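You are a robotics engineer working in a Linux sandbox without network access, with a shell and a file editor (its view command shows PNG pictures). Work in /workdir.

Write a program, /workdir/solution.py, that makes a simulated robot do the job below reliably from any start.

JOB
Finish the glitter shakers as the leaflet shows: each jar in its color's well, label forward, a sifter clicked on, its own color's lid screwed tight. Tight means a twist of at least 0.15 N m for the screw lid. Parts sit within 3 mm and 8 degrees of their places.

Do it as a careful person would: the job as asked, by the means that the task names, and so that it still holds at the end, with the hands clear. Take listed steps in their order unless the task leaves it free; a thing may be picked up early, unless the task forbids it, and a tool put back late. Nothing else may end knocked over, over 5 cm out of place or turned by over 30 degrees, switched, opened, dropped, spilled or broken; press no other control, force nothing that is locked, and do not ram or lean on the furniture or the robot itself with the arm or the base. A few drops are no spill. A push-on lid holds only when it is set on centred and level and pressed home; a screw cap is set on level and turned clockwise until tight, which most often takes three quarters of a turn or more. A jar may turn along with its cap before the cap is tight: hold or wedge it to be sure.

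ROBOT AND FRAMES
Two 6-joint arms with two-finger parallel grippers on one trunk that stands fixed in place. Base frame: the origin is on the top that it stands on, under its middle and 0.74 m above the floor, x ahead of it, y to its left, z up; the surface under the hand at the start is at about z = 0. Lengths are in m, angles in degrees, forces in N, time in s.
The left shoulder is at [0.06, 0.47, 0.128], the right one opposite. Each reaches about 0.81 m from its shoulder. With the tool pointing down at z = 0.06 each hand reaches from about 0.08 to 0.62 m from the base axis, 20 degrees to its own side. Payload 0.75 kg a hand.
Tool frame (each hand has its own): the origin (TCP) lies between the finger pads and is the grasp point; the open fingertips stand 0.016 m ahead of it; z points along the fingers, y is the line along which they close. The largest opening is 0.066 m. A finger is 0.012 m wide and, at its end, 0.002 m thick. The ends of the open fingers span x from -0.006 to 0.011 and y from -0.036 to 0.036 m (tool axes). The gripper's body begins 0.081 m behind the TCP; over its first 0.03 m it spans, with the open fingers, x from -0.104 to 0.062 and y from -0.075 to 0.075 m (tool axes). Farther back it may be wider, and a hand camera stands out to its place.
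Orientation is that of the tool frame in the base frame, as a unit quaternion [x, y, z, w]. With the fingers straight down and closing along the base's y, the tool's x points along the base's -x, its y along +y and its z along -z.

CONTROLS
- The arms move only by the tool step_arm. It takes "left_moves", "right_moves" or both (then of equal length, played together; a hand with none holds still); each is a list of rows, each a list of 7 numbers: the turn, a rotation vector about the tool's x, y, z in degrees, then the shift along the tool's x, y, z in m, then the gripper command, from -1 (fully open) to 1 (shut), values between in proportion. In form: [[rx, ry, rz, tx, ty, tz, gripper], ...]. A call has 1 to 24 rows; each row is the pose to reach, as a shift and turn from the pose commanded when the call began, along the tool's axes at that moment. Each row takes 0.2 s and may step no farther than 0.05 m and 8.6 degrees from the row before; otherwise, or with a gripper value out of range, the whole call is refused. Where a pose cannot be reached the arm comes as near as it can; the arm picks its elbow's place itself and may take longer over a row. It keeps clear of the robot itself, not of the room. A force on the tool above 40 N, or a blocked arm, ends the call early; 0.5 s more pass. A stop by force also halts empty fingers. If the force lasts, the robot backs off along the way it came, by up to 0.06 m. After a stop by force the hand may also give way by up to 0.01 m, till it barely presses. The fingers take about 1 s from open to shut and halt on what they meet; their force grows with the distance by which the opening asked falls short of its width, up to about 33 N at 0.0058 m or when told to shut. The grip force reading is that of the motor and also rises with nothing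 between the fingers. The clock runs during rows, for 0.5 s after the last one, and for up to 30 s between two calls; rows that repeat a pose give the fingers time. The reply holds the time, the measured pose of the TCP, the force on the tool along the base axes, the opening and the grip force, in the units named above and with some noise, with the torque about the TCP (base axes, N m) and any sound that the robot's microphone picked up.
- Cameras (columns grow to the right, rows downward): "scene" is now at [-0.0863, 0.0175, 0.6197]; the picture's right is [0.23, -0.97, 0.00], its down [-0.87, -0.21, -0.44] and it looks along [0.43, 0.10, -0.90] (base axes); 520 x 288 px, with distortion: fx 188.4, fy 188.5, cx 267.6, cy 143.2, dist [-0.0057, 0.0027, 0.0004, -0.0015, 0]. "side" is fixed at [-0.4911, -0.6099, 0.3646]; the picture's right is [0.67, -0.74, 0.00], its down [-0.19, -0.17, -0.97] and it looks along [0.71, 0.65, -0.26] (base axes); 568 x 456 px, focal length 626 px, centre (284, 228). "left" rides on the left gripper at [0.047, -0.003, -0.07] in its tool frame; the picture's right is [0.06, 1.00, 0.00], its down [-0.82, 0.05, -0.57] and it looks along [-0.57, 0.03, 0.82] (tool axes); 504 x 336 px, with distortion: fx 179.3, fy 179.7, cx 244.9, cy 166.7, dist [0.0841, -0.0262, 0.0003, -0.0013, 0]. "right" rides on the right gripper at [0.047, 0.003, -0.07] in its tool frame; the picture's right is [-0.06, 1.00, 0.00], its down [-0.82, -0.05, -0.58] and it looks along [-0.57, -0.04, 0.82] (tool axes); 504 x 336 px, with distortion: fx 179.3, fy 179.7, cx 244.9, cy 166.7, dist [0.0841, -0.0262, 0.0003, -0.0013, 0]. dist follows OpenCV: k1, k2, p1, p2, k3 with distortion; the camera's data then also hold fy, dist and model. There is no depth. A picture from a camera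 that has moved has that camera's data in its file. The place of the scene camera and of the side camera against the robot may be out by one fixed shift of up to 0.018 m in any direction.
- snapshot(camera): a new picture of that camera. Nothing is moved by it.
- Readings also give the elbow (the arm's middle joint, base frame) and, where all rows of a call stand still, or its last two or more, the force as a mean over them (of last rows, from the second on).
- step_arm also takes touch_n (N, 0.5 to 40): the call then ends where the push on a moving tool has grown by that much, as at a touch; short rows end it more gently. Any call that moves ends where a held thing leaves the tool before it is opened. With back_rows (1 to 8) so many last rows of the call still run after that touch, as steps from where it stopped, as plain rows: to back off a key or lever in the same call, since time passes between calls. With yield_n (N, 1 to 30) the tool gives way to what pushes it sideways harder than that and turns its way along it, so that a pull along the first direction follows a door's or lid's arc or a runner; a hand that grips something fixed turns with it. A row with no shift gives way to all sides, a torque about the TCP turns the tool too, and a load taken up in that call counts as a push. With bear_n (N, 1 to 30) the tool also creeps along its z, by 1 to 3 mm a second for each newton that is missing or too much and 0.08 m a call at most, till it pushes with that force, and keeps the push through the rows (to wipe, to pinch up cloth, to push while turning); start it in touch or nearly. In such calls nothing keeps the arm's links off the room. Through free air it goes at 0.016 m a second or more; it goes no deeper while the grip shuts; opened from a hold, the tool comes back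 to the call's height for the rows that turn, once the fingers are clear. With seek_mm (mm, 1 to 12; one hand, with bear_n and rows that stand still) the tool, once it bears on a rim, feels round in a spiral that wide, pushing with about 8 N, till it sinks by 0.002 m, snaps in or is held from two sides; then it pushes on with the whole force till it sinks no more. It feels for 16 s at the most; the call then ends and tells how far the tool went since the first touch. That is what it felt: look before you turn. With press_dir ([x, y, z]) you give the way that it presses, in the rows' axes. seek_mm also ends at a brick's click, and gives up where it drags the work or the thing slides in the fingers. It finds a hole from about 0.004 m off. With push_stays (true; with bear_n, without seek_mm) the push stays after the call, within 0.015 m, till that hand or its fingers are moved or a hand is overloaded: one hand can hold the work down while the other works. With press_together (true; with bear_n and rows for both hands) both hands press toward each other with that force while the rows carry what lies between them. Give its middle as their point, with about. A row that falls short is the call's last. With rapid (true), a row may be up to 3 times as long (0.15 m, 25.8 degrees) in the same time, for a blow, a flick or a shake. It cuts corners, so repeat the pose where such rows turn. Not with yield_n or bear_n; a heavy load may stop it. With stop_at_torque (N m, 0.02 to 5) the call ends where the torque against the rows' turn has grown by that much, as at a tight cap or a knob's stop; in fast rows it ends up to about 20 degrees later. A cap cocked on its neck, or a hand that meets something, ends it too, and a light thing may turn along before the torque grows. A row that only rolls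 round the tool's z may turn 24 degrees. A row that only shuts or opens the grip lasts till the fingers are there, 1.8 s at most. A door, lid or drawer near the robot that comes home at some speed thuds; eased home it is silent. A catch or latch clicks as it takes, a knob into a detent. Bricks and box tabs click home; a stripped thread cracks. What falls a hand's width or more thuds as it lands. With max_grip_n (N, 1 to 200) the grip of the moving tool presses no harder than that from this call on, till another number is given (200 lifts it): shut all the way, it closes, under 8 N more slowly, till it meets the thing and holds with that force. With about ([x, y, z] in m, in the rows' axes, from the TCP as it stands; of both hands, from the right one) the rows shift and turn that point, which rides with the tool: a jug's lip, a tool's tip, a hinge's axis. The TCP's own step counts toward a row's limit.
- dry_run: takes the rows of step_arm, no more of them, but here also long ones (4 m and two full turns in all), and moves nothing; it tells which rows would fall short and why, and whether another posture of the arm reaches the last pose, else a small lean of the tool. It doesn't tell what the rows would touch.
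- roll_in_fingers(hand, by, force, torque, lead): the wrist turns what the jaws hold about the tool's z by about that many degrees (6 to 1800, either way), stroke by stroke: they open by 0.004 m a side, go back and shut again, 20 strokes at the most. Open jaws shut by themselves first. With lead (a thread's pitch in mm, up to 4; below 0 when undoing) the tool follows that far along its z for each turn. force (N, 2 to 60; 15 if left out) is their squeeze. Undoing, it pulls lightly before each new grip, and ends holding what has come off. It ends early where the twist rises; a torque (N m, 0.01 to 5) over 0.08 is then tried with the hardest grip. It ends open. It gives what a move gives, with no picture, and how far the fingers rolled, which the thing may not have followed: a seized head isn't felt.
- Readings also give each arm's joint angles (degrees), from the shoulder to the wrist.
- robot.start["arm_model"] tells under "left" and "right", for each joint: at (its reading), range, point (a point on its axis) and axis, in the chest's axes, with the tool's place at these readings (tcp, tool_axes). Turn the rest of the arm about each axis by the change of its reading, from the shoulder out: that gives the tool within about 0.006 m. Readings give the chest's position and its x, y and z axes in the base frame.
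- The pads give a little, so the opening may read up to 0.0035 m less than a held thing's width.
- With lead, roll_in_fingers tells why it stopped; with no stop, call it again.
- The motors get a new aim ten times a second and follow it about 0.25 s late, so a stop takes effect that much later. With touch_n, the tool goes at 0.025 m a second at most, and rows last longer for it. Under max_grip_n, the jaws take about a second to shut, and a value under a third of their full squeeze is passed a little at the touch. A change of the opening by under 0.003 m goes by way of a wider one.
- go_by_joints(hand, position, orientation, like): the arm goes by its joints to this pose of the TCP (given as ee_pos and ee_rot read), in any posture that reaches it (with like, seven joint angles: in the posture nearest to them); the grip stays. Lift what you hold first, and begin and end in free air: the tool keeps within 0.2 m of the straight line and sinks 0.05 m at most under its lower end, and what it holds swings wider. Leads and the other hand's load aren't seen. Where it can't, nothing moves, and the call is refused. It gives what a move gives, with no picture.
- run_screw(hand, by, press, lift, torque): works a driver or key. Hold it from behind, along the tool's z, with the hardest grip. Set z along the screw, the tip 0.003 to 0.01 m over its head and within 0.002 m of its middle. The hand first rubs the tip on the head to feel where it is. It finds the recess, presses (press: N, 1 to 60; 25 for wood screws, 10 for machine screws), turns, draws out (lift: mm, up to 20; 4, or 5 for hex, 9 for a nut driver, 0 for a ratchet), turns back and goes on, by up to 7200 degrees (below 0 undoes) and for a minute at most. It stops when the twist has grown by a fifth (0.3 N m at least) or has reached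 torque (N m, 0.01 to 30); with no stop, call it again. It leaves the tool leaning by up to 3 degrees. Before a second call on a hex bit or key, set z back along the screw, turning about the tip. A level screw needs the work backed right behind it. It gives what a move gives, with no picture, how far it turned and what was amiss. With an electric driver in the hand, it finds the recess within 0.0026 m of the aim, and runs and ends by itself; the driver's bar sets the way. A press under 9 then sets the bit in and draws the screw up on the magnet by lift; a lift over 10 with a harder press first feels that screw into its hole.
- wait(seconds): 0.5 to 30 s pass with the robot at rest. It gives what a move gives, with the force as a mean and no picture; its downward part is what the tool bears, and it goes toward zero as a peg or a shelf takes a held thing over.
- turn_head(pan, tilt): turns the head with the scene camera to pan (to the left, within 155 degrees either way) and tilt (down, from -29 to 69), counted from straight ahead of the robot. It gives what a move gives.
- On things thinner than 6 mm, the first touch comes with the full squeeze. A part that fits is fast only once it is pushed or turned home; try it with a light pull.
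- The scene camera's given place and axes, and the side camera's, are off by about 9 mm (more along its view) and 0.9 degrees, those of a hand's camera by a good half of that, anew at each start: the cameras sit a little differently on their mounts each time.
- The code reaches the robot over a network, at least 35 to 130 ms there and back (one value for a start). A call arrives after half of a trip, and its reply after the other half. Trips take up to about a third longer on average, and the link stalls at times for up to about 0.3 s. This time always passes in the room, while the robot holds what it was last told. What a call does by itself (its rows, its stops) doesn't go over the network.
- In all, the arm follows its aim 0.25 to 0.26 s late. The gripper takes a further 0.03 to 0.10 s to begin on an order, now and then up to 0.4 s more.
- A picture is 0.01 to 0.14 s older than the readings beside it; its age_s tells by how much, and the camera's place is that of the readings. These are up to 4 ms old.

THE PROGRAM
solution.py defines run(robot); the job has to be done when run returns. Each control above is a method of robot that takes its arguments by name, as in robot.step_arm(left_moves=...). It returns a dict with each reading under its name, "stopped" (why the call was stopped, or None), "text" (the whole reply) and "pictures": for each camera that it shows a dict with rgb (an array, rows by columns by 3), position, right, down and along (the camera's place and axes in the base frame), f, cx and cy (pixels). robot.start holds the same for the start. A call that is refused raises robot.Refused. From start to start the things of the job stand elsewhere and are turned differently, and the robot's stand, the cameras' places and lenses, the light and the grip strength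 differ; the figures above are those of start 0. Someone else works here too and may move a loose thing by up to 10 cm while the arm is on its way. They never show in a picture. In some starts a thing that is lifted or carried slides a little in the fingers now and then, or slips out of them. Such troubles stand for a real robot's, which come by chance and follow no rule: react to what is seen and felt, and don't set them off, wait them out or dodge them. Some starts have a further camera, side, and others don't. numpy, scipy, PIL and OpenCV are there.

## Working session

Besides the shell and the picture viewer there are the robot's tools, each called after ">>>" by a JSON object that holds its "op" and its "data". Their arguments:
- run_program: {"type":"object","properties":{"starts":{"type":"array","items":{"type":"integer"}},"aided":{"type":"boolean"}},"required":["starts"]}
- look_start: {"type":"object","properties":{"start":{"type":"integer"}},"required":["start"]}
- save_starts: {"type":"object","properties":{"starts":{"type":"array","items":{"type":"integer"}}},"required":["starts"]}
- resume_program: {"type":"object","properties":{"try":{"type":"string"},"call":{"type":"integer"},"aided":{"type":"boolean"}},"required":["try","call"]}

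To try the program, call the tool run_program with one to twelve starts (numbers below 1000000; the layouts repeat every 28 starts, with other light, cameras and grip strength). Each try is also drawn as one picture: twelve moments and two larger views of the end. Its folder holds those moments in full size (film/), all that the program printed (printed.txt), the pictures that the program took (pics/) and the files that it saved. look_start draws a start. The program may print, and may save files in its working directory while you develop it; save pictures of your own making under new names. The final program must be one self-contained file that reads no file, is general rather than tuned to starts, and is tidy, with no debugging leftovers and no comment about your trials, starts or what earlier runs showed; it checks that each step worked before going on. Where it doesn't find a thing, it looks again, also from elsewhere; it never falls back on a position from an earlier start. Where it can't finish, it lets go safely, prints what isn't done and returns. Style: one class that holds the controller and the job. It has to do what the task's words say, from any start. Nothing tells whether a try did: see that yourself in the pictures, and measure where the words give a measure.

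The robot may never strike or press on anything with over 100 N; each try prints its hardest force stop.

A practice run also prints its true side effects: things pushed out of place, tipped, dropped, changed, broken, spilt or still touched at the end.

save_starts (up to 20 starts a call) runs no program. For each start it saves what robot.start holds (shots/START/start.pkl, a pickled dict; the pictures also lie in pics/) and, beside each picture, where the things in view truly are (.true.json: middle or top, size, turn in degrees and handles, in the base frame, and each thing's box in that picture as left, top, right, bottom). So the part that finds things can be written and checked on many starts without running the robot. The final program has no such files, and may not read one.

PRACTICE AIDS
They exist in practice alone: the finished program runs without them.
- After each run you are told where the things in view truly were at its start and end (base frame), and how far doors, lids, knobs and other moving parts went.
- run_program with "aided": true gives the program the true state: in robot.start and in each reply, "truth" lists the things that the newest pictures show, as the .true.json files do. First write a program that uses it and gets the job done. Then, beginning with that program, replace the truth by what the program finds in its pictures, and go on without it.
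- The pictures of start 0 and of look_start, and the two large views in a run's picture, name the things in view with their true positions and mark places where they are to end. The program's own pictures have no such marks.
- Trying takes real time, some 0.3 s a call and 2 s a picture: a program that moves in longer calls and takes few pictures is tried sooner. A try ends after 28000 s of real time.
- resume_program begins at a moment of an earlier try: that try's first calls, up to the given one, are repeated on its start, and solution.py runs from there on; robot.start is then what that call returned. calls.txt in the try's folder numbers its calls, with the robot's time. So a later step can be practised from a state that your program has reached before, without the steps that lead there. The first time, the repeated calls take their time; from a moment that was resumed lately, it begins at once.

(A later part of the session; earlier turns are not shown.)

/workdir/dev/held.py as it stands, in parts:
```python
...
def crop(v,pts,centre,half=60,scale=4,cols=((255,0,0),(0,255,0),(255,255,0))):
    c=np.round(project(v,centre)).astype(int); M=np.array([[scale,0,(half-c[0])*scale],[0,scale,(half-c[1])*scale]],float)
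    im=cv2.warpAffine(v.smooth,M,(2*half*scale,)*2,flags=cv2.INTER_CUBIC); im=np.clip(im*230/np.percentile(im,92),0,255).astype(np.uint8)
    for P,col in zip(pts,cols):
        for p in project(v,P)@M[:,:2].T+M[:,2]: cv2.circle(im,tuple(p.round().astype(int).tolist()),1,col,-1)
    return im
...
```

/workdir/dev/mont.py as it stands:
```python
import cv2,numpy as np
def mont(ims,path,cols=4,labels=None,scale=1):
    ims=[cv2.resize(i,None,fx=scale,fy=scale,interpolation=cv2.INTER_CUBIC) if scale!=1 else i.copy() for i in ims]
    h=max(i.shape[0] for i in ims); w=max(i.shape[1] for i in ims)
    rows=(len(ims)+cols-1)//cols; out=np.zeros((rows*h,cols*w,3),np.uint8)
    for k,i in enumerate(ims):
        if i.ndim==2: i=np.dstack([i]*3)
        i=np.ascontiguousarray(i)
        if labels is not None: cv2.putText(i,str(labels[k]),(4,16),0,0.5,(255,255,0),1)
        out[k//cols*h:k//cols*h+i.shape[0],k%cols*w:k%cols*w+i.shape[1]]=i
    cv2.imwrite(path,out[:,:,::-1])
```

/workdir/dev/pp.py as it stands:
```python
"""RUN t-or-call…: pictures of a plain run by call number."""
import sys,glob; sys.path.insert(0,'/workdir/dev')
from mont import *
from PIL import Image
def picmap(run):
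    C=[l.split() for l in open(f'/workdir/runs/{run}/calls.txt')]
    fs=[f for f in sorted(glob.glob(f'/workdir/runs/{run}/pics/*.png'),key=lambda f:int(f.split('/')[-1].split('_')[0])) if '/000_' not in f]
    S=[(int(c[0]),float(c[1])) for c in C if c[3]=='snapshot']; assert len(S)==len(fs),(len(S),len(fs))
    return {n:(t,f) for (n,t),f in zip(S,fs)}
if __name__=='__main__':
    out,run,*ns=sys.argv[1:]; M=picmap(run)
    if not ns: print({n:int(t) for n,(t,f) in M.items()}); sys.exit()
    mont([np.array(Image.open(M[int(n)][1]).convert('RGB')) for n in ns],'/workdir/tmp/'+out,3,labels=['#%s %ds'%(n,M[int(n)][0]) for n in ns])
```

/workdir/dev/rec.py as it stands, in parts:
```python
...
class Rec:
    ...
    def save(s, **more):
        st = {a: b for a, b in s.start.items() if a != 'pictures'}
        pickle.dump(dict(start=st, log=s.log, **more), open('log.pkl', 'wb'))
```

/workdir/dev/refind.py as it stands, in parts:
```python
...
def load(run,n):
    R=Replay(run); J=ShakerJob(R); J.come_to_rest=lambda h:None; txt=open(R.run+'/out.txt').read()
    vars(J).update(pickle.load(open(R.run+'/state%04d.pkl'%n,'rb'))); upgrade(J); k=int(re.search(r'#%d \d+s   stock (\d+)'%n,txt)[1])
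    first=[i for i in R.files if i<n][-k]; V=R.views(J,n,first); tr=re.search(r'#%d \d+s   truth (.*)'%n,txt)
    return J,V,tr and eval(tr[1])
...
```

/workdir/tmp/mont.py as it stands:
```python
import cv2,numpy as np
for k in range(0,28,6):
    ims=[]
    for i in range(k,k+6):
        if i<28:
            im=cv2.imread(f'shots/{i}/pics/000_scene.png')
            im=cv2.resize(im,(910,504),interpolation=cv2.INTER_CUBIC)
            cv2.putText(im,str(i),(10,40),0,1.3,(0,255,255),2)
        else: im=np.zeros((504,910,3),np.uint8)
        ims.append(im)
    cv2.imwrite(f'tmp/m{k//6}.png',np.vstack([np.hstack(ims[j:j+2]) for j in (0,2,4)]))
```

```bash
cd /workdir; md5sum solution.py tmp/solution_028.py; ls runs/028_start285/film; python3 - <<'EOF'
from PIL import Image, ImageDraw
im=Image.open('runs/028_start285/film.png'); print(im.size)
import glob
out=[]
for s in range(285,293):
    fs=sorted(glob.glob(f'runs/028_start{s}/film/*.png')); print(s,[ (f.split('/')[-1],Image.open(f).size) for f in fs[-3:]])
EOF
cd dev; for s in 289 290 292; do echo $s; python3 pp.py x 028_start$s | fold -w 230; done
```

```text
164973ff32992fdb97e8e3905b930fed  solution.py
164973ff32992fdb97e8e3905b930fed  tmp/solution_028.py
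00_0s.png
01_39s.png
02_87s.png
03_127s.png
04_178s.png
05_292s.png
06_403s.png
07_615s.png
08_719s.png
09_843s.png
10_1037s.png
11_1186s.png
(1280, 1000)
285 [('09_843s.png', (640, 400)), ('10_1037s.png', (640, 400)), ('11_1186s.png', (640, 400))]
286 [('09_920s.png', (640, 400)), ('10_1139s.png', (640, 400)), ('11_1280s.png', (640, 400))]
287 [('09_971s.png', (640, 400)), ('10_1136s.png', (640, 400)), ('11_1372s.png', (640, 400))]
288 [('09_949s.png', (640, 400)), ('10_1112s.png', (640, 400)), ('11_1318s.png', (640, 400))]
289 [('09_1098s.png', (640, 400)), ('10_1361s.png', (640, 400)), ('11_1635s.png', (640, 400))]
290 [('09_1077s.png', (640, 400)), ('10_1263s.png', (640, 400)), ('11_1513s.png', (640, 400))]
291 [('09_1030s.png', (640, 400)), ('10_1267s.png', (640, 400)), ('11_1498s.png', (640, 400))]
292 [('09_1045s.png', (640, 400)), ('10_1287s.png', (640, 400)), ('11_1576s.png', (640, 400))]
289
{7: 14, 11: 28, 15: 32, 19: 35, 22: 38, 25: 41, 29: 44, 34: 49, 38: 53, 42: 60, 47: 66, 51: 69, 55: 73, 58: 76, 61: 81, 64: 84, 68: 88, 72: 94, 76: 100, 80: 110, 84: 114, 88: 117, 92: 121, 95: 124, 99: 127, 102: 130, 106: 134, 110
: 141, 114: 146, 118: 149, 121: 152, 124: 155, 127: 159, 130: 163, 133: 166, 136: 170, 139: 175, 144: 199, 149: 207, 159: 220, 163: 225, 166: 229, 169: 234, 175: 244, 189: 259, 192: 261, 225: 296, 252: 327, 256: 330, 277: 356, 292
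: 377, 296: 381, 325: 413, 335: 427, 338: 431, 342: 436, 345: 440, 350: 450, 371: 475, 383: 487, 387: 493, 391: 498, 416: 524, 420: 528, 448: 566, 469: 588, 486: 618, 501: 632, 506: 637, 530: 670, 555: 696, 571: 725, 592: 744, 596
: 748, 625: 785, 640: 802, 656: 831, 679: 852, 683: 856, 713: 896, 728: 912, 744: 940, 762: 958, 766: 962, 794: 990, 826: 1022, 830: 1025, 887: 1119, 911: 1145, 928: 1174, 953: 1200, 957: 1203, 1034: 1317, 1054: 1338, 1070: 1366, 
1094: 1390, 1098: 1393, 1162: 1493, 1177: 1509, 1195: 1539, 1211: 1555, 1215: 1558}
290
{8: 16, 12: 26, 16: 30, 20: 34, 23: 37, 26: 39, 29: 42, 32: 45, 37: 50, 40: 56, 44: 60, 48: 64, 51: 67, 55: 71, 58: 75, 61: 79, 65: 83, 68: 87, 71: 92, 75: 103, 79: 107, 83: 111, 87: 114, 90: 117, 93: 120, 96: 122, 100: 126, 104: 
133, 108: 138, 112: 141, 116: 146, 120: 149, 125: 156, 128: 160, 132: 164, 135: 168, 138: 173, 144: 200, 149: 207, 165: 223, 168: 226, 200: 260, 217: 280, 220: 282, 248: 310, 266: 333, 270: 337, 300: 370, 323: 397, 327: 401, 360: 
437, 378: 454, 382: 458, 412: 495, 432: 517, 449: 547, 467: 565, 471: 568, 505: 610, 529: 639, 547: 669, 569: 691, 573: 694, 607: 737, 623: 757, 642: 789, 656: 803, 659: 805, 679: 826, 701: 848, 705: 851, 777: 963, 791: 979, 808: 
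1009, 819: 1034, 822: 1038, 825: 1042, 828: 1046, 836: 1072, 847: 1084, 851: 1087, 912: 1188, 931: 1208, 948: 1237, 975: 1264, 979: 1268, 1040: 1366, 1051: 1380, 1068: 1409, 1089: 1430, 1093: 1434}
292
{7: 15, 10: 25, 14: 30, 18: 34, 21: 36, 24: 39, 27: 42, 30: 45, 34: 49, 37: 55, 41: 60, 45: 63, 49: 68, 53: 72, 56: 76, 59: 80, 63: 85, 66: 89, 69: 94, 73: 104, 77: 108, 81: 112, 84: 115, 87: 118, 92: 123, 95: 126, 99: 130, 103: 1
37, 107: 142, 112: 147, 116: 151, 120: 155, 124: 161, 128: 166, 132: 170, 135: 174, 138: 179, 144: 207, 149: 216, 175: 244, 179: 247, 209: 281, 226: 301, 230: 304, 258: 334, 273: 353, 276: 356, 334: 423, 337: 427, 340: 431, 344: 4
36, 348: 443, 362: 456, 381: 480, 385: 484, 413: 515, 432: 535, 436: 539, 459: 567, 481: 590, 485: 594, 515: 626, 530: 642, 534: 645, 564: 684, 572: 696, 576: 702, 580: 707, 583: 712, 587: 720, 599: 735, 602: 738, 659: 798, 677: 8
17, 694: 847, 711: 865, 715: 869, 738: 901, 752: 918, 756: 922, 803: 1006, 835: 1042, 854: 1073, 881: 1101, 885: 1105, 948: 1210, 972: 1235, 989: 1265, 1016: 1295, 1020: 1298, 1080: 1399, 1106: 1431, 1123: 1460, 1146: 1486, 1150: 
1489}
```

View /workdir/runs/028_start292/film.png

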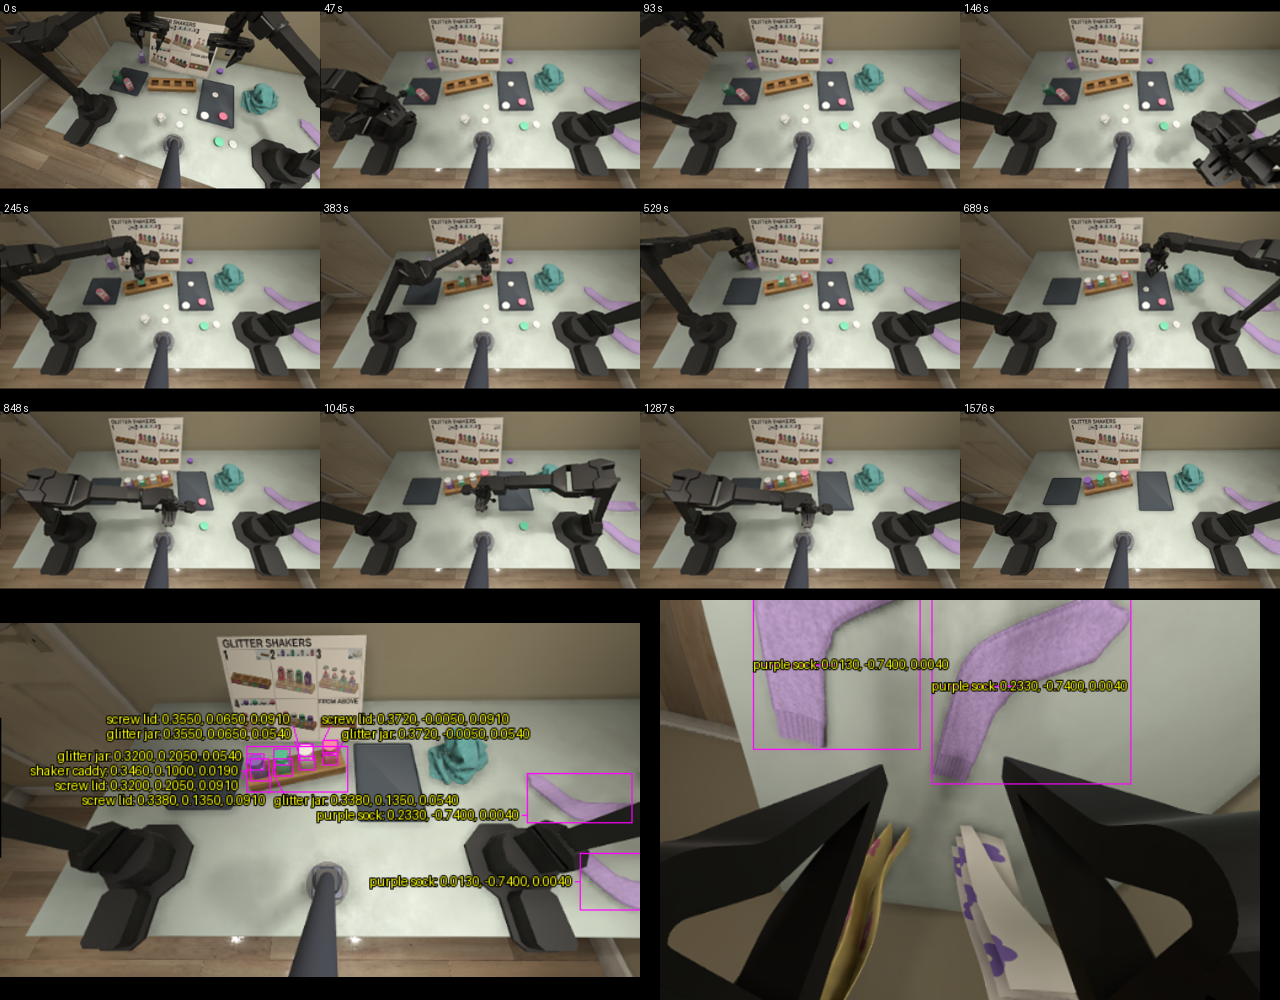

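```bash
cd /workdir/dev; python3 - <<'EOF'
from pp import *
import json, numpy as np
C={285:(.28,.05),286:(.318,-.037),287:(.233,.064),288:(.33,.05),289:(.244,.132),290:(.233,.101),291:(.33,.05),292:(.346,.1)}
W=Image.new('RGB',(1600,600))
for k,(s,c) in enumerate(C.items()):
    im=Image.open(sorted(glob.glob(f'/workdir/runs/028_start{s}/film/*.png'))[-1]).convert('RGB')
    j=json.load(open(sorted(glob.glob(f'/workdir/runs/028_start{s}/pics/*_scene.json'))[1]))
    d=np.array([*c,.05])-j['position']; z=d@j['along']; sc=640/520
    u=(j['cx']+j['f']*(d@j['right'])/z)*sc; v=(j['cy']+j['fy']*(d@j['down'])/z)*sc+23
    W.paste(im.crop((int(u-90),int(v-68),int(u+90),int(v+67))).resize((400,300),Image.LANCZOS),(k%4*400,k//4*300))
W.save('/workdir/tmp/ends.png')
ims=[];lab=[]
for s,ns in ((289,(149,159,325,335)),(290,(808,819)),(292,(276,334,564))):
    M=picmap(f'028_start{s}')
    for n in ns: ims.append(np.array(Image.open(M[n][1]).convert('RGB'))); lab.append(f'{s} #{n}')
mont(ims,'/workdir/tmp/retry.png',3,labels=lab)
EOF
```

```text
(no output)
```

View /workdir/tmp/ends.png

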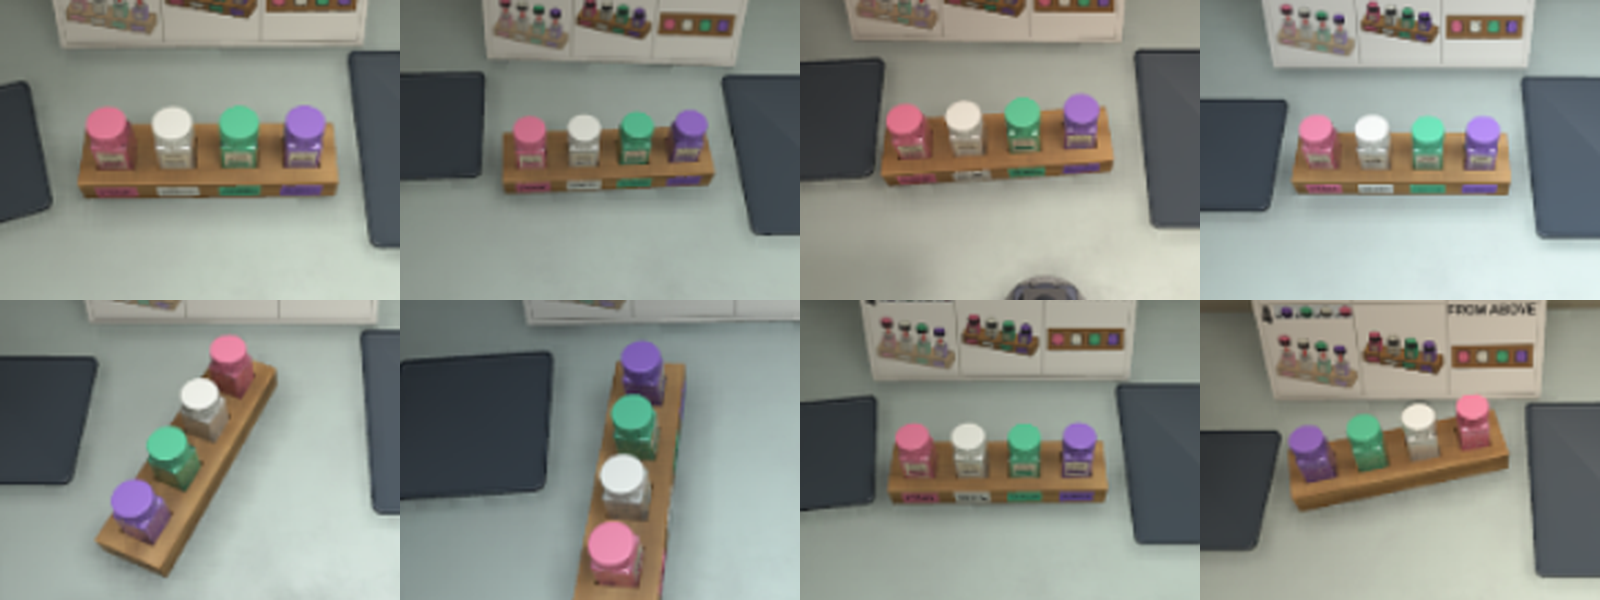

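View /workdir/tmp/retry.png

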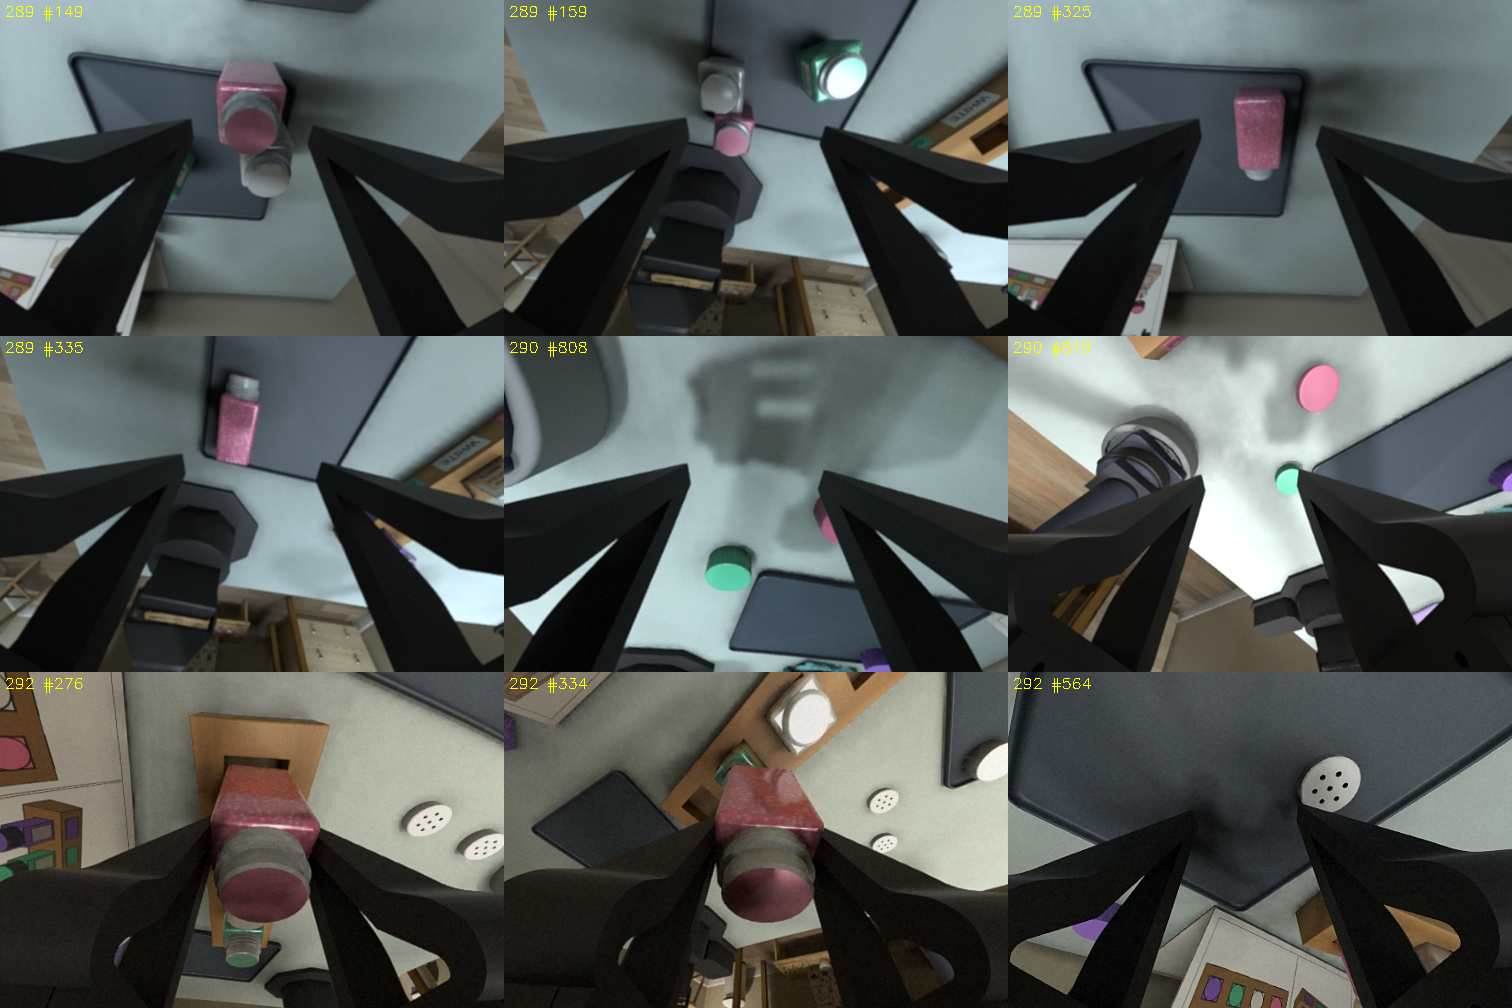

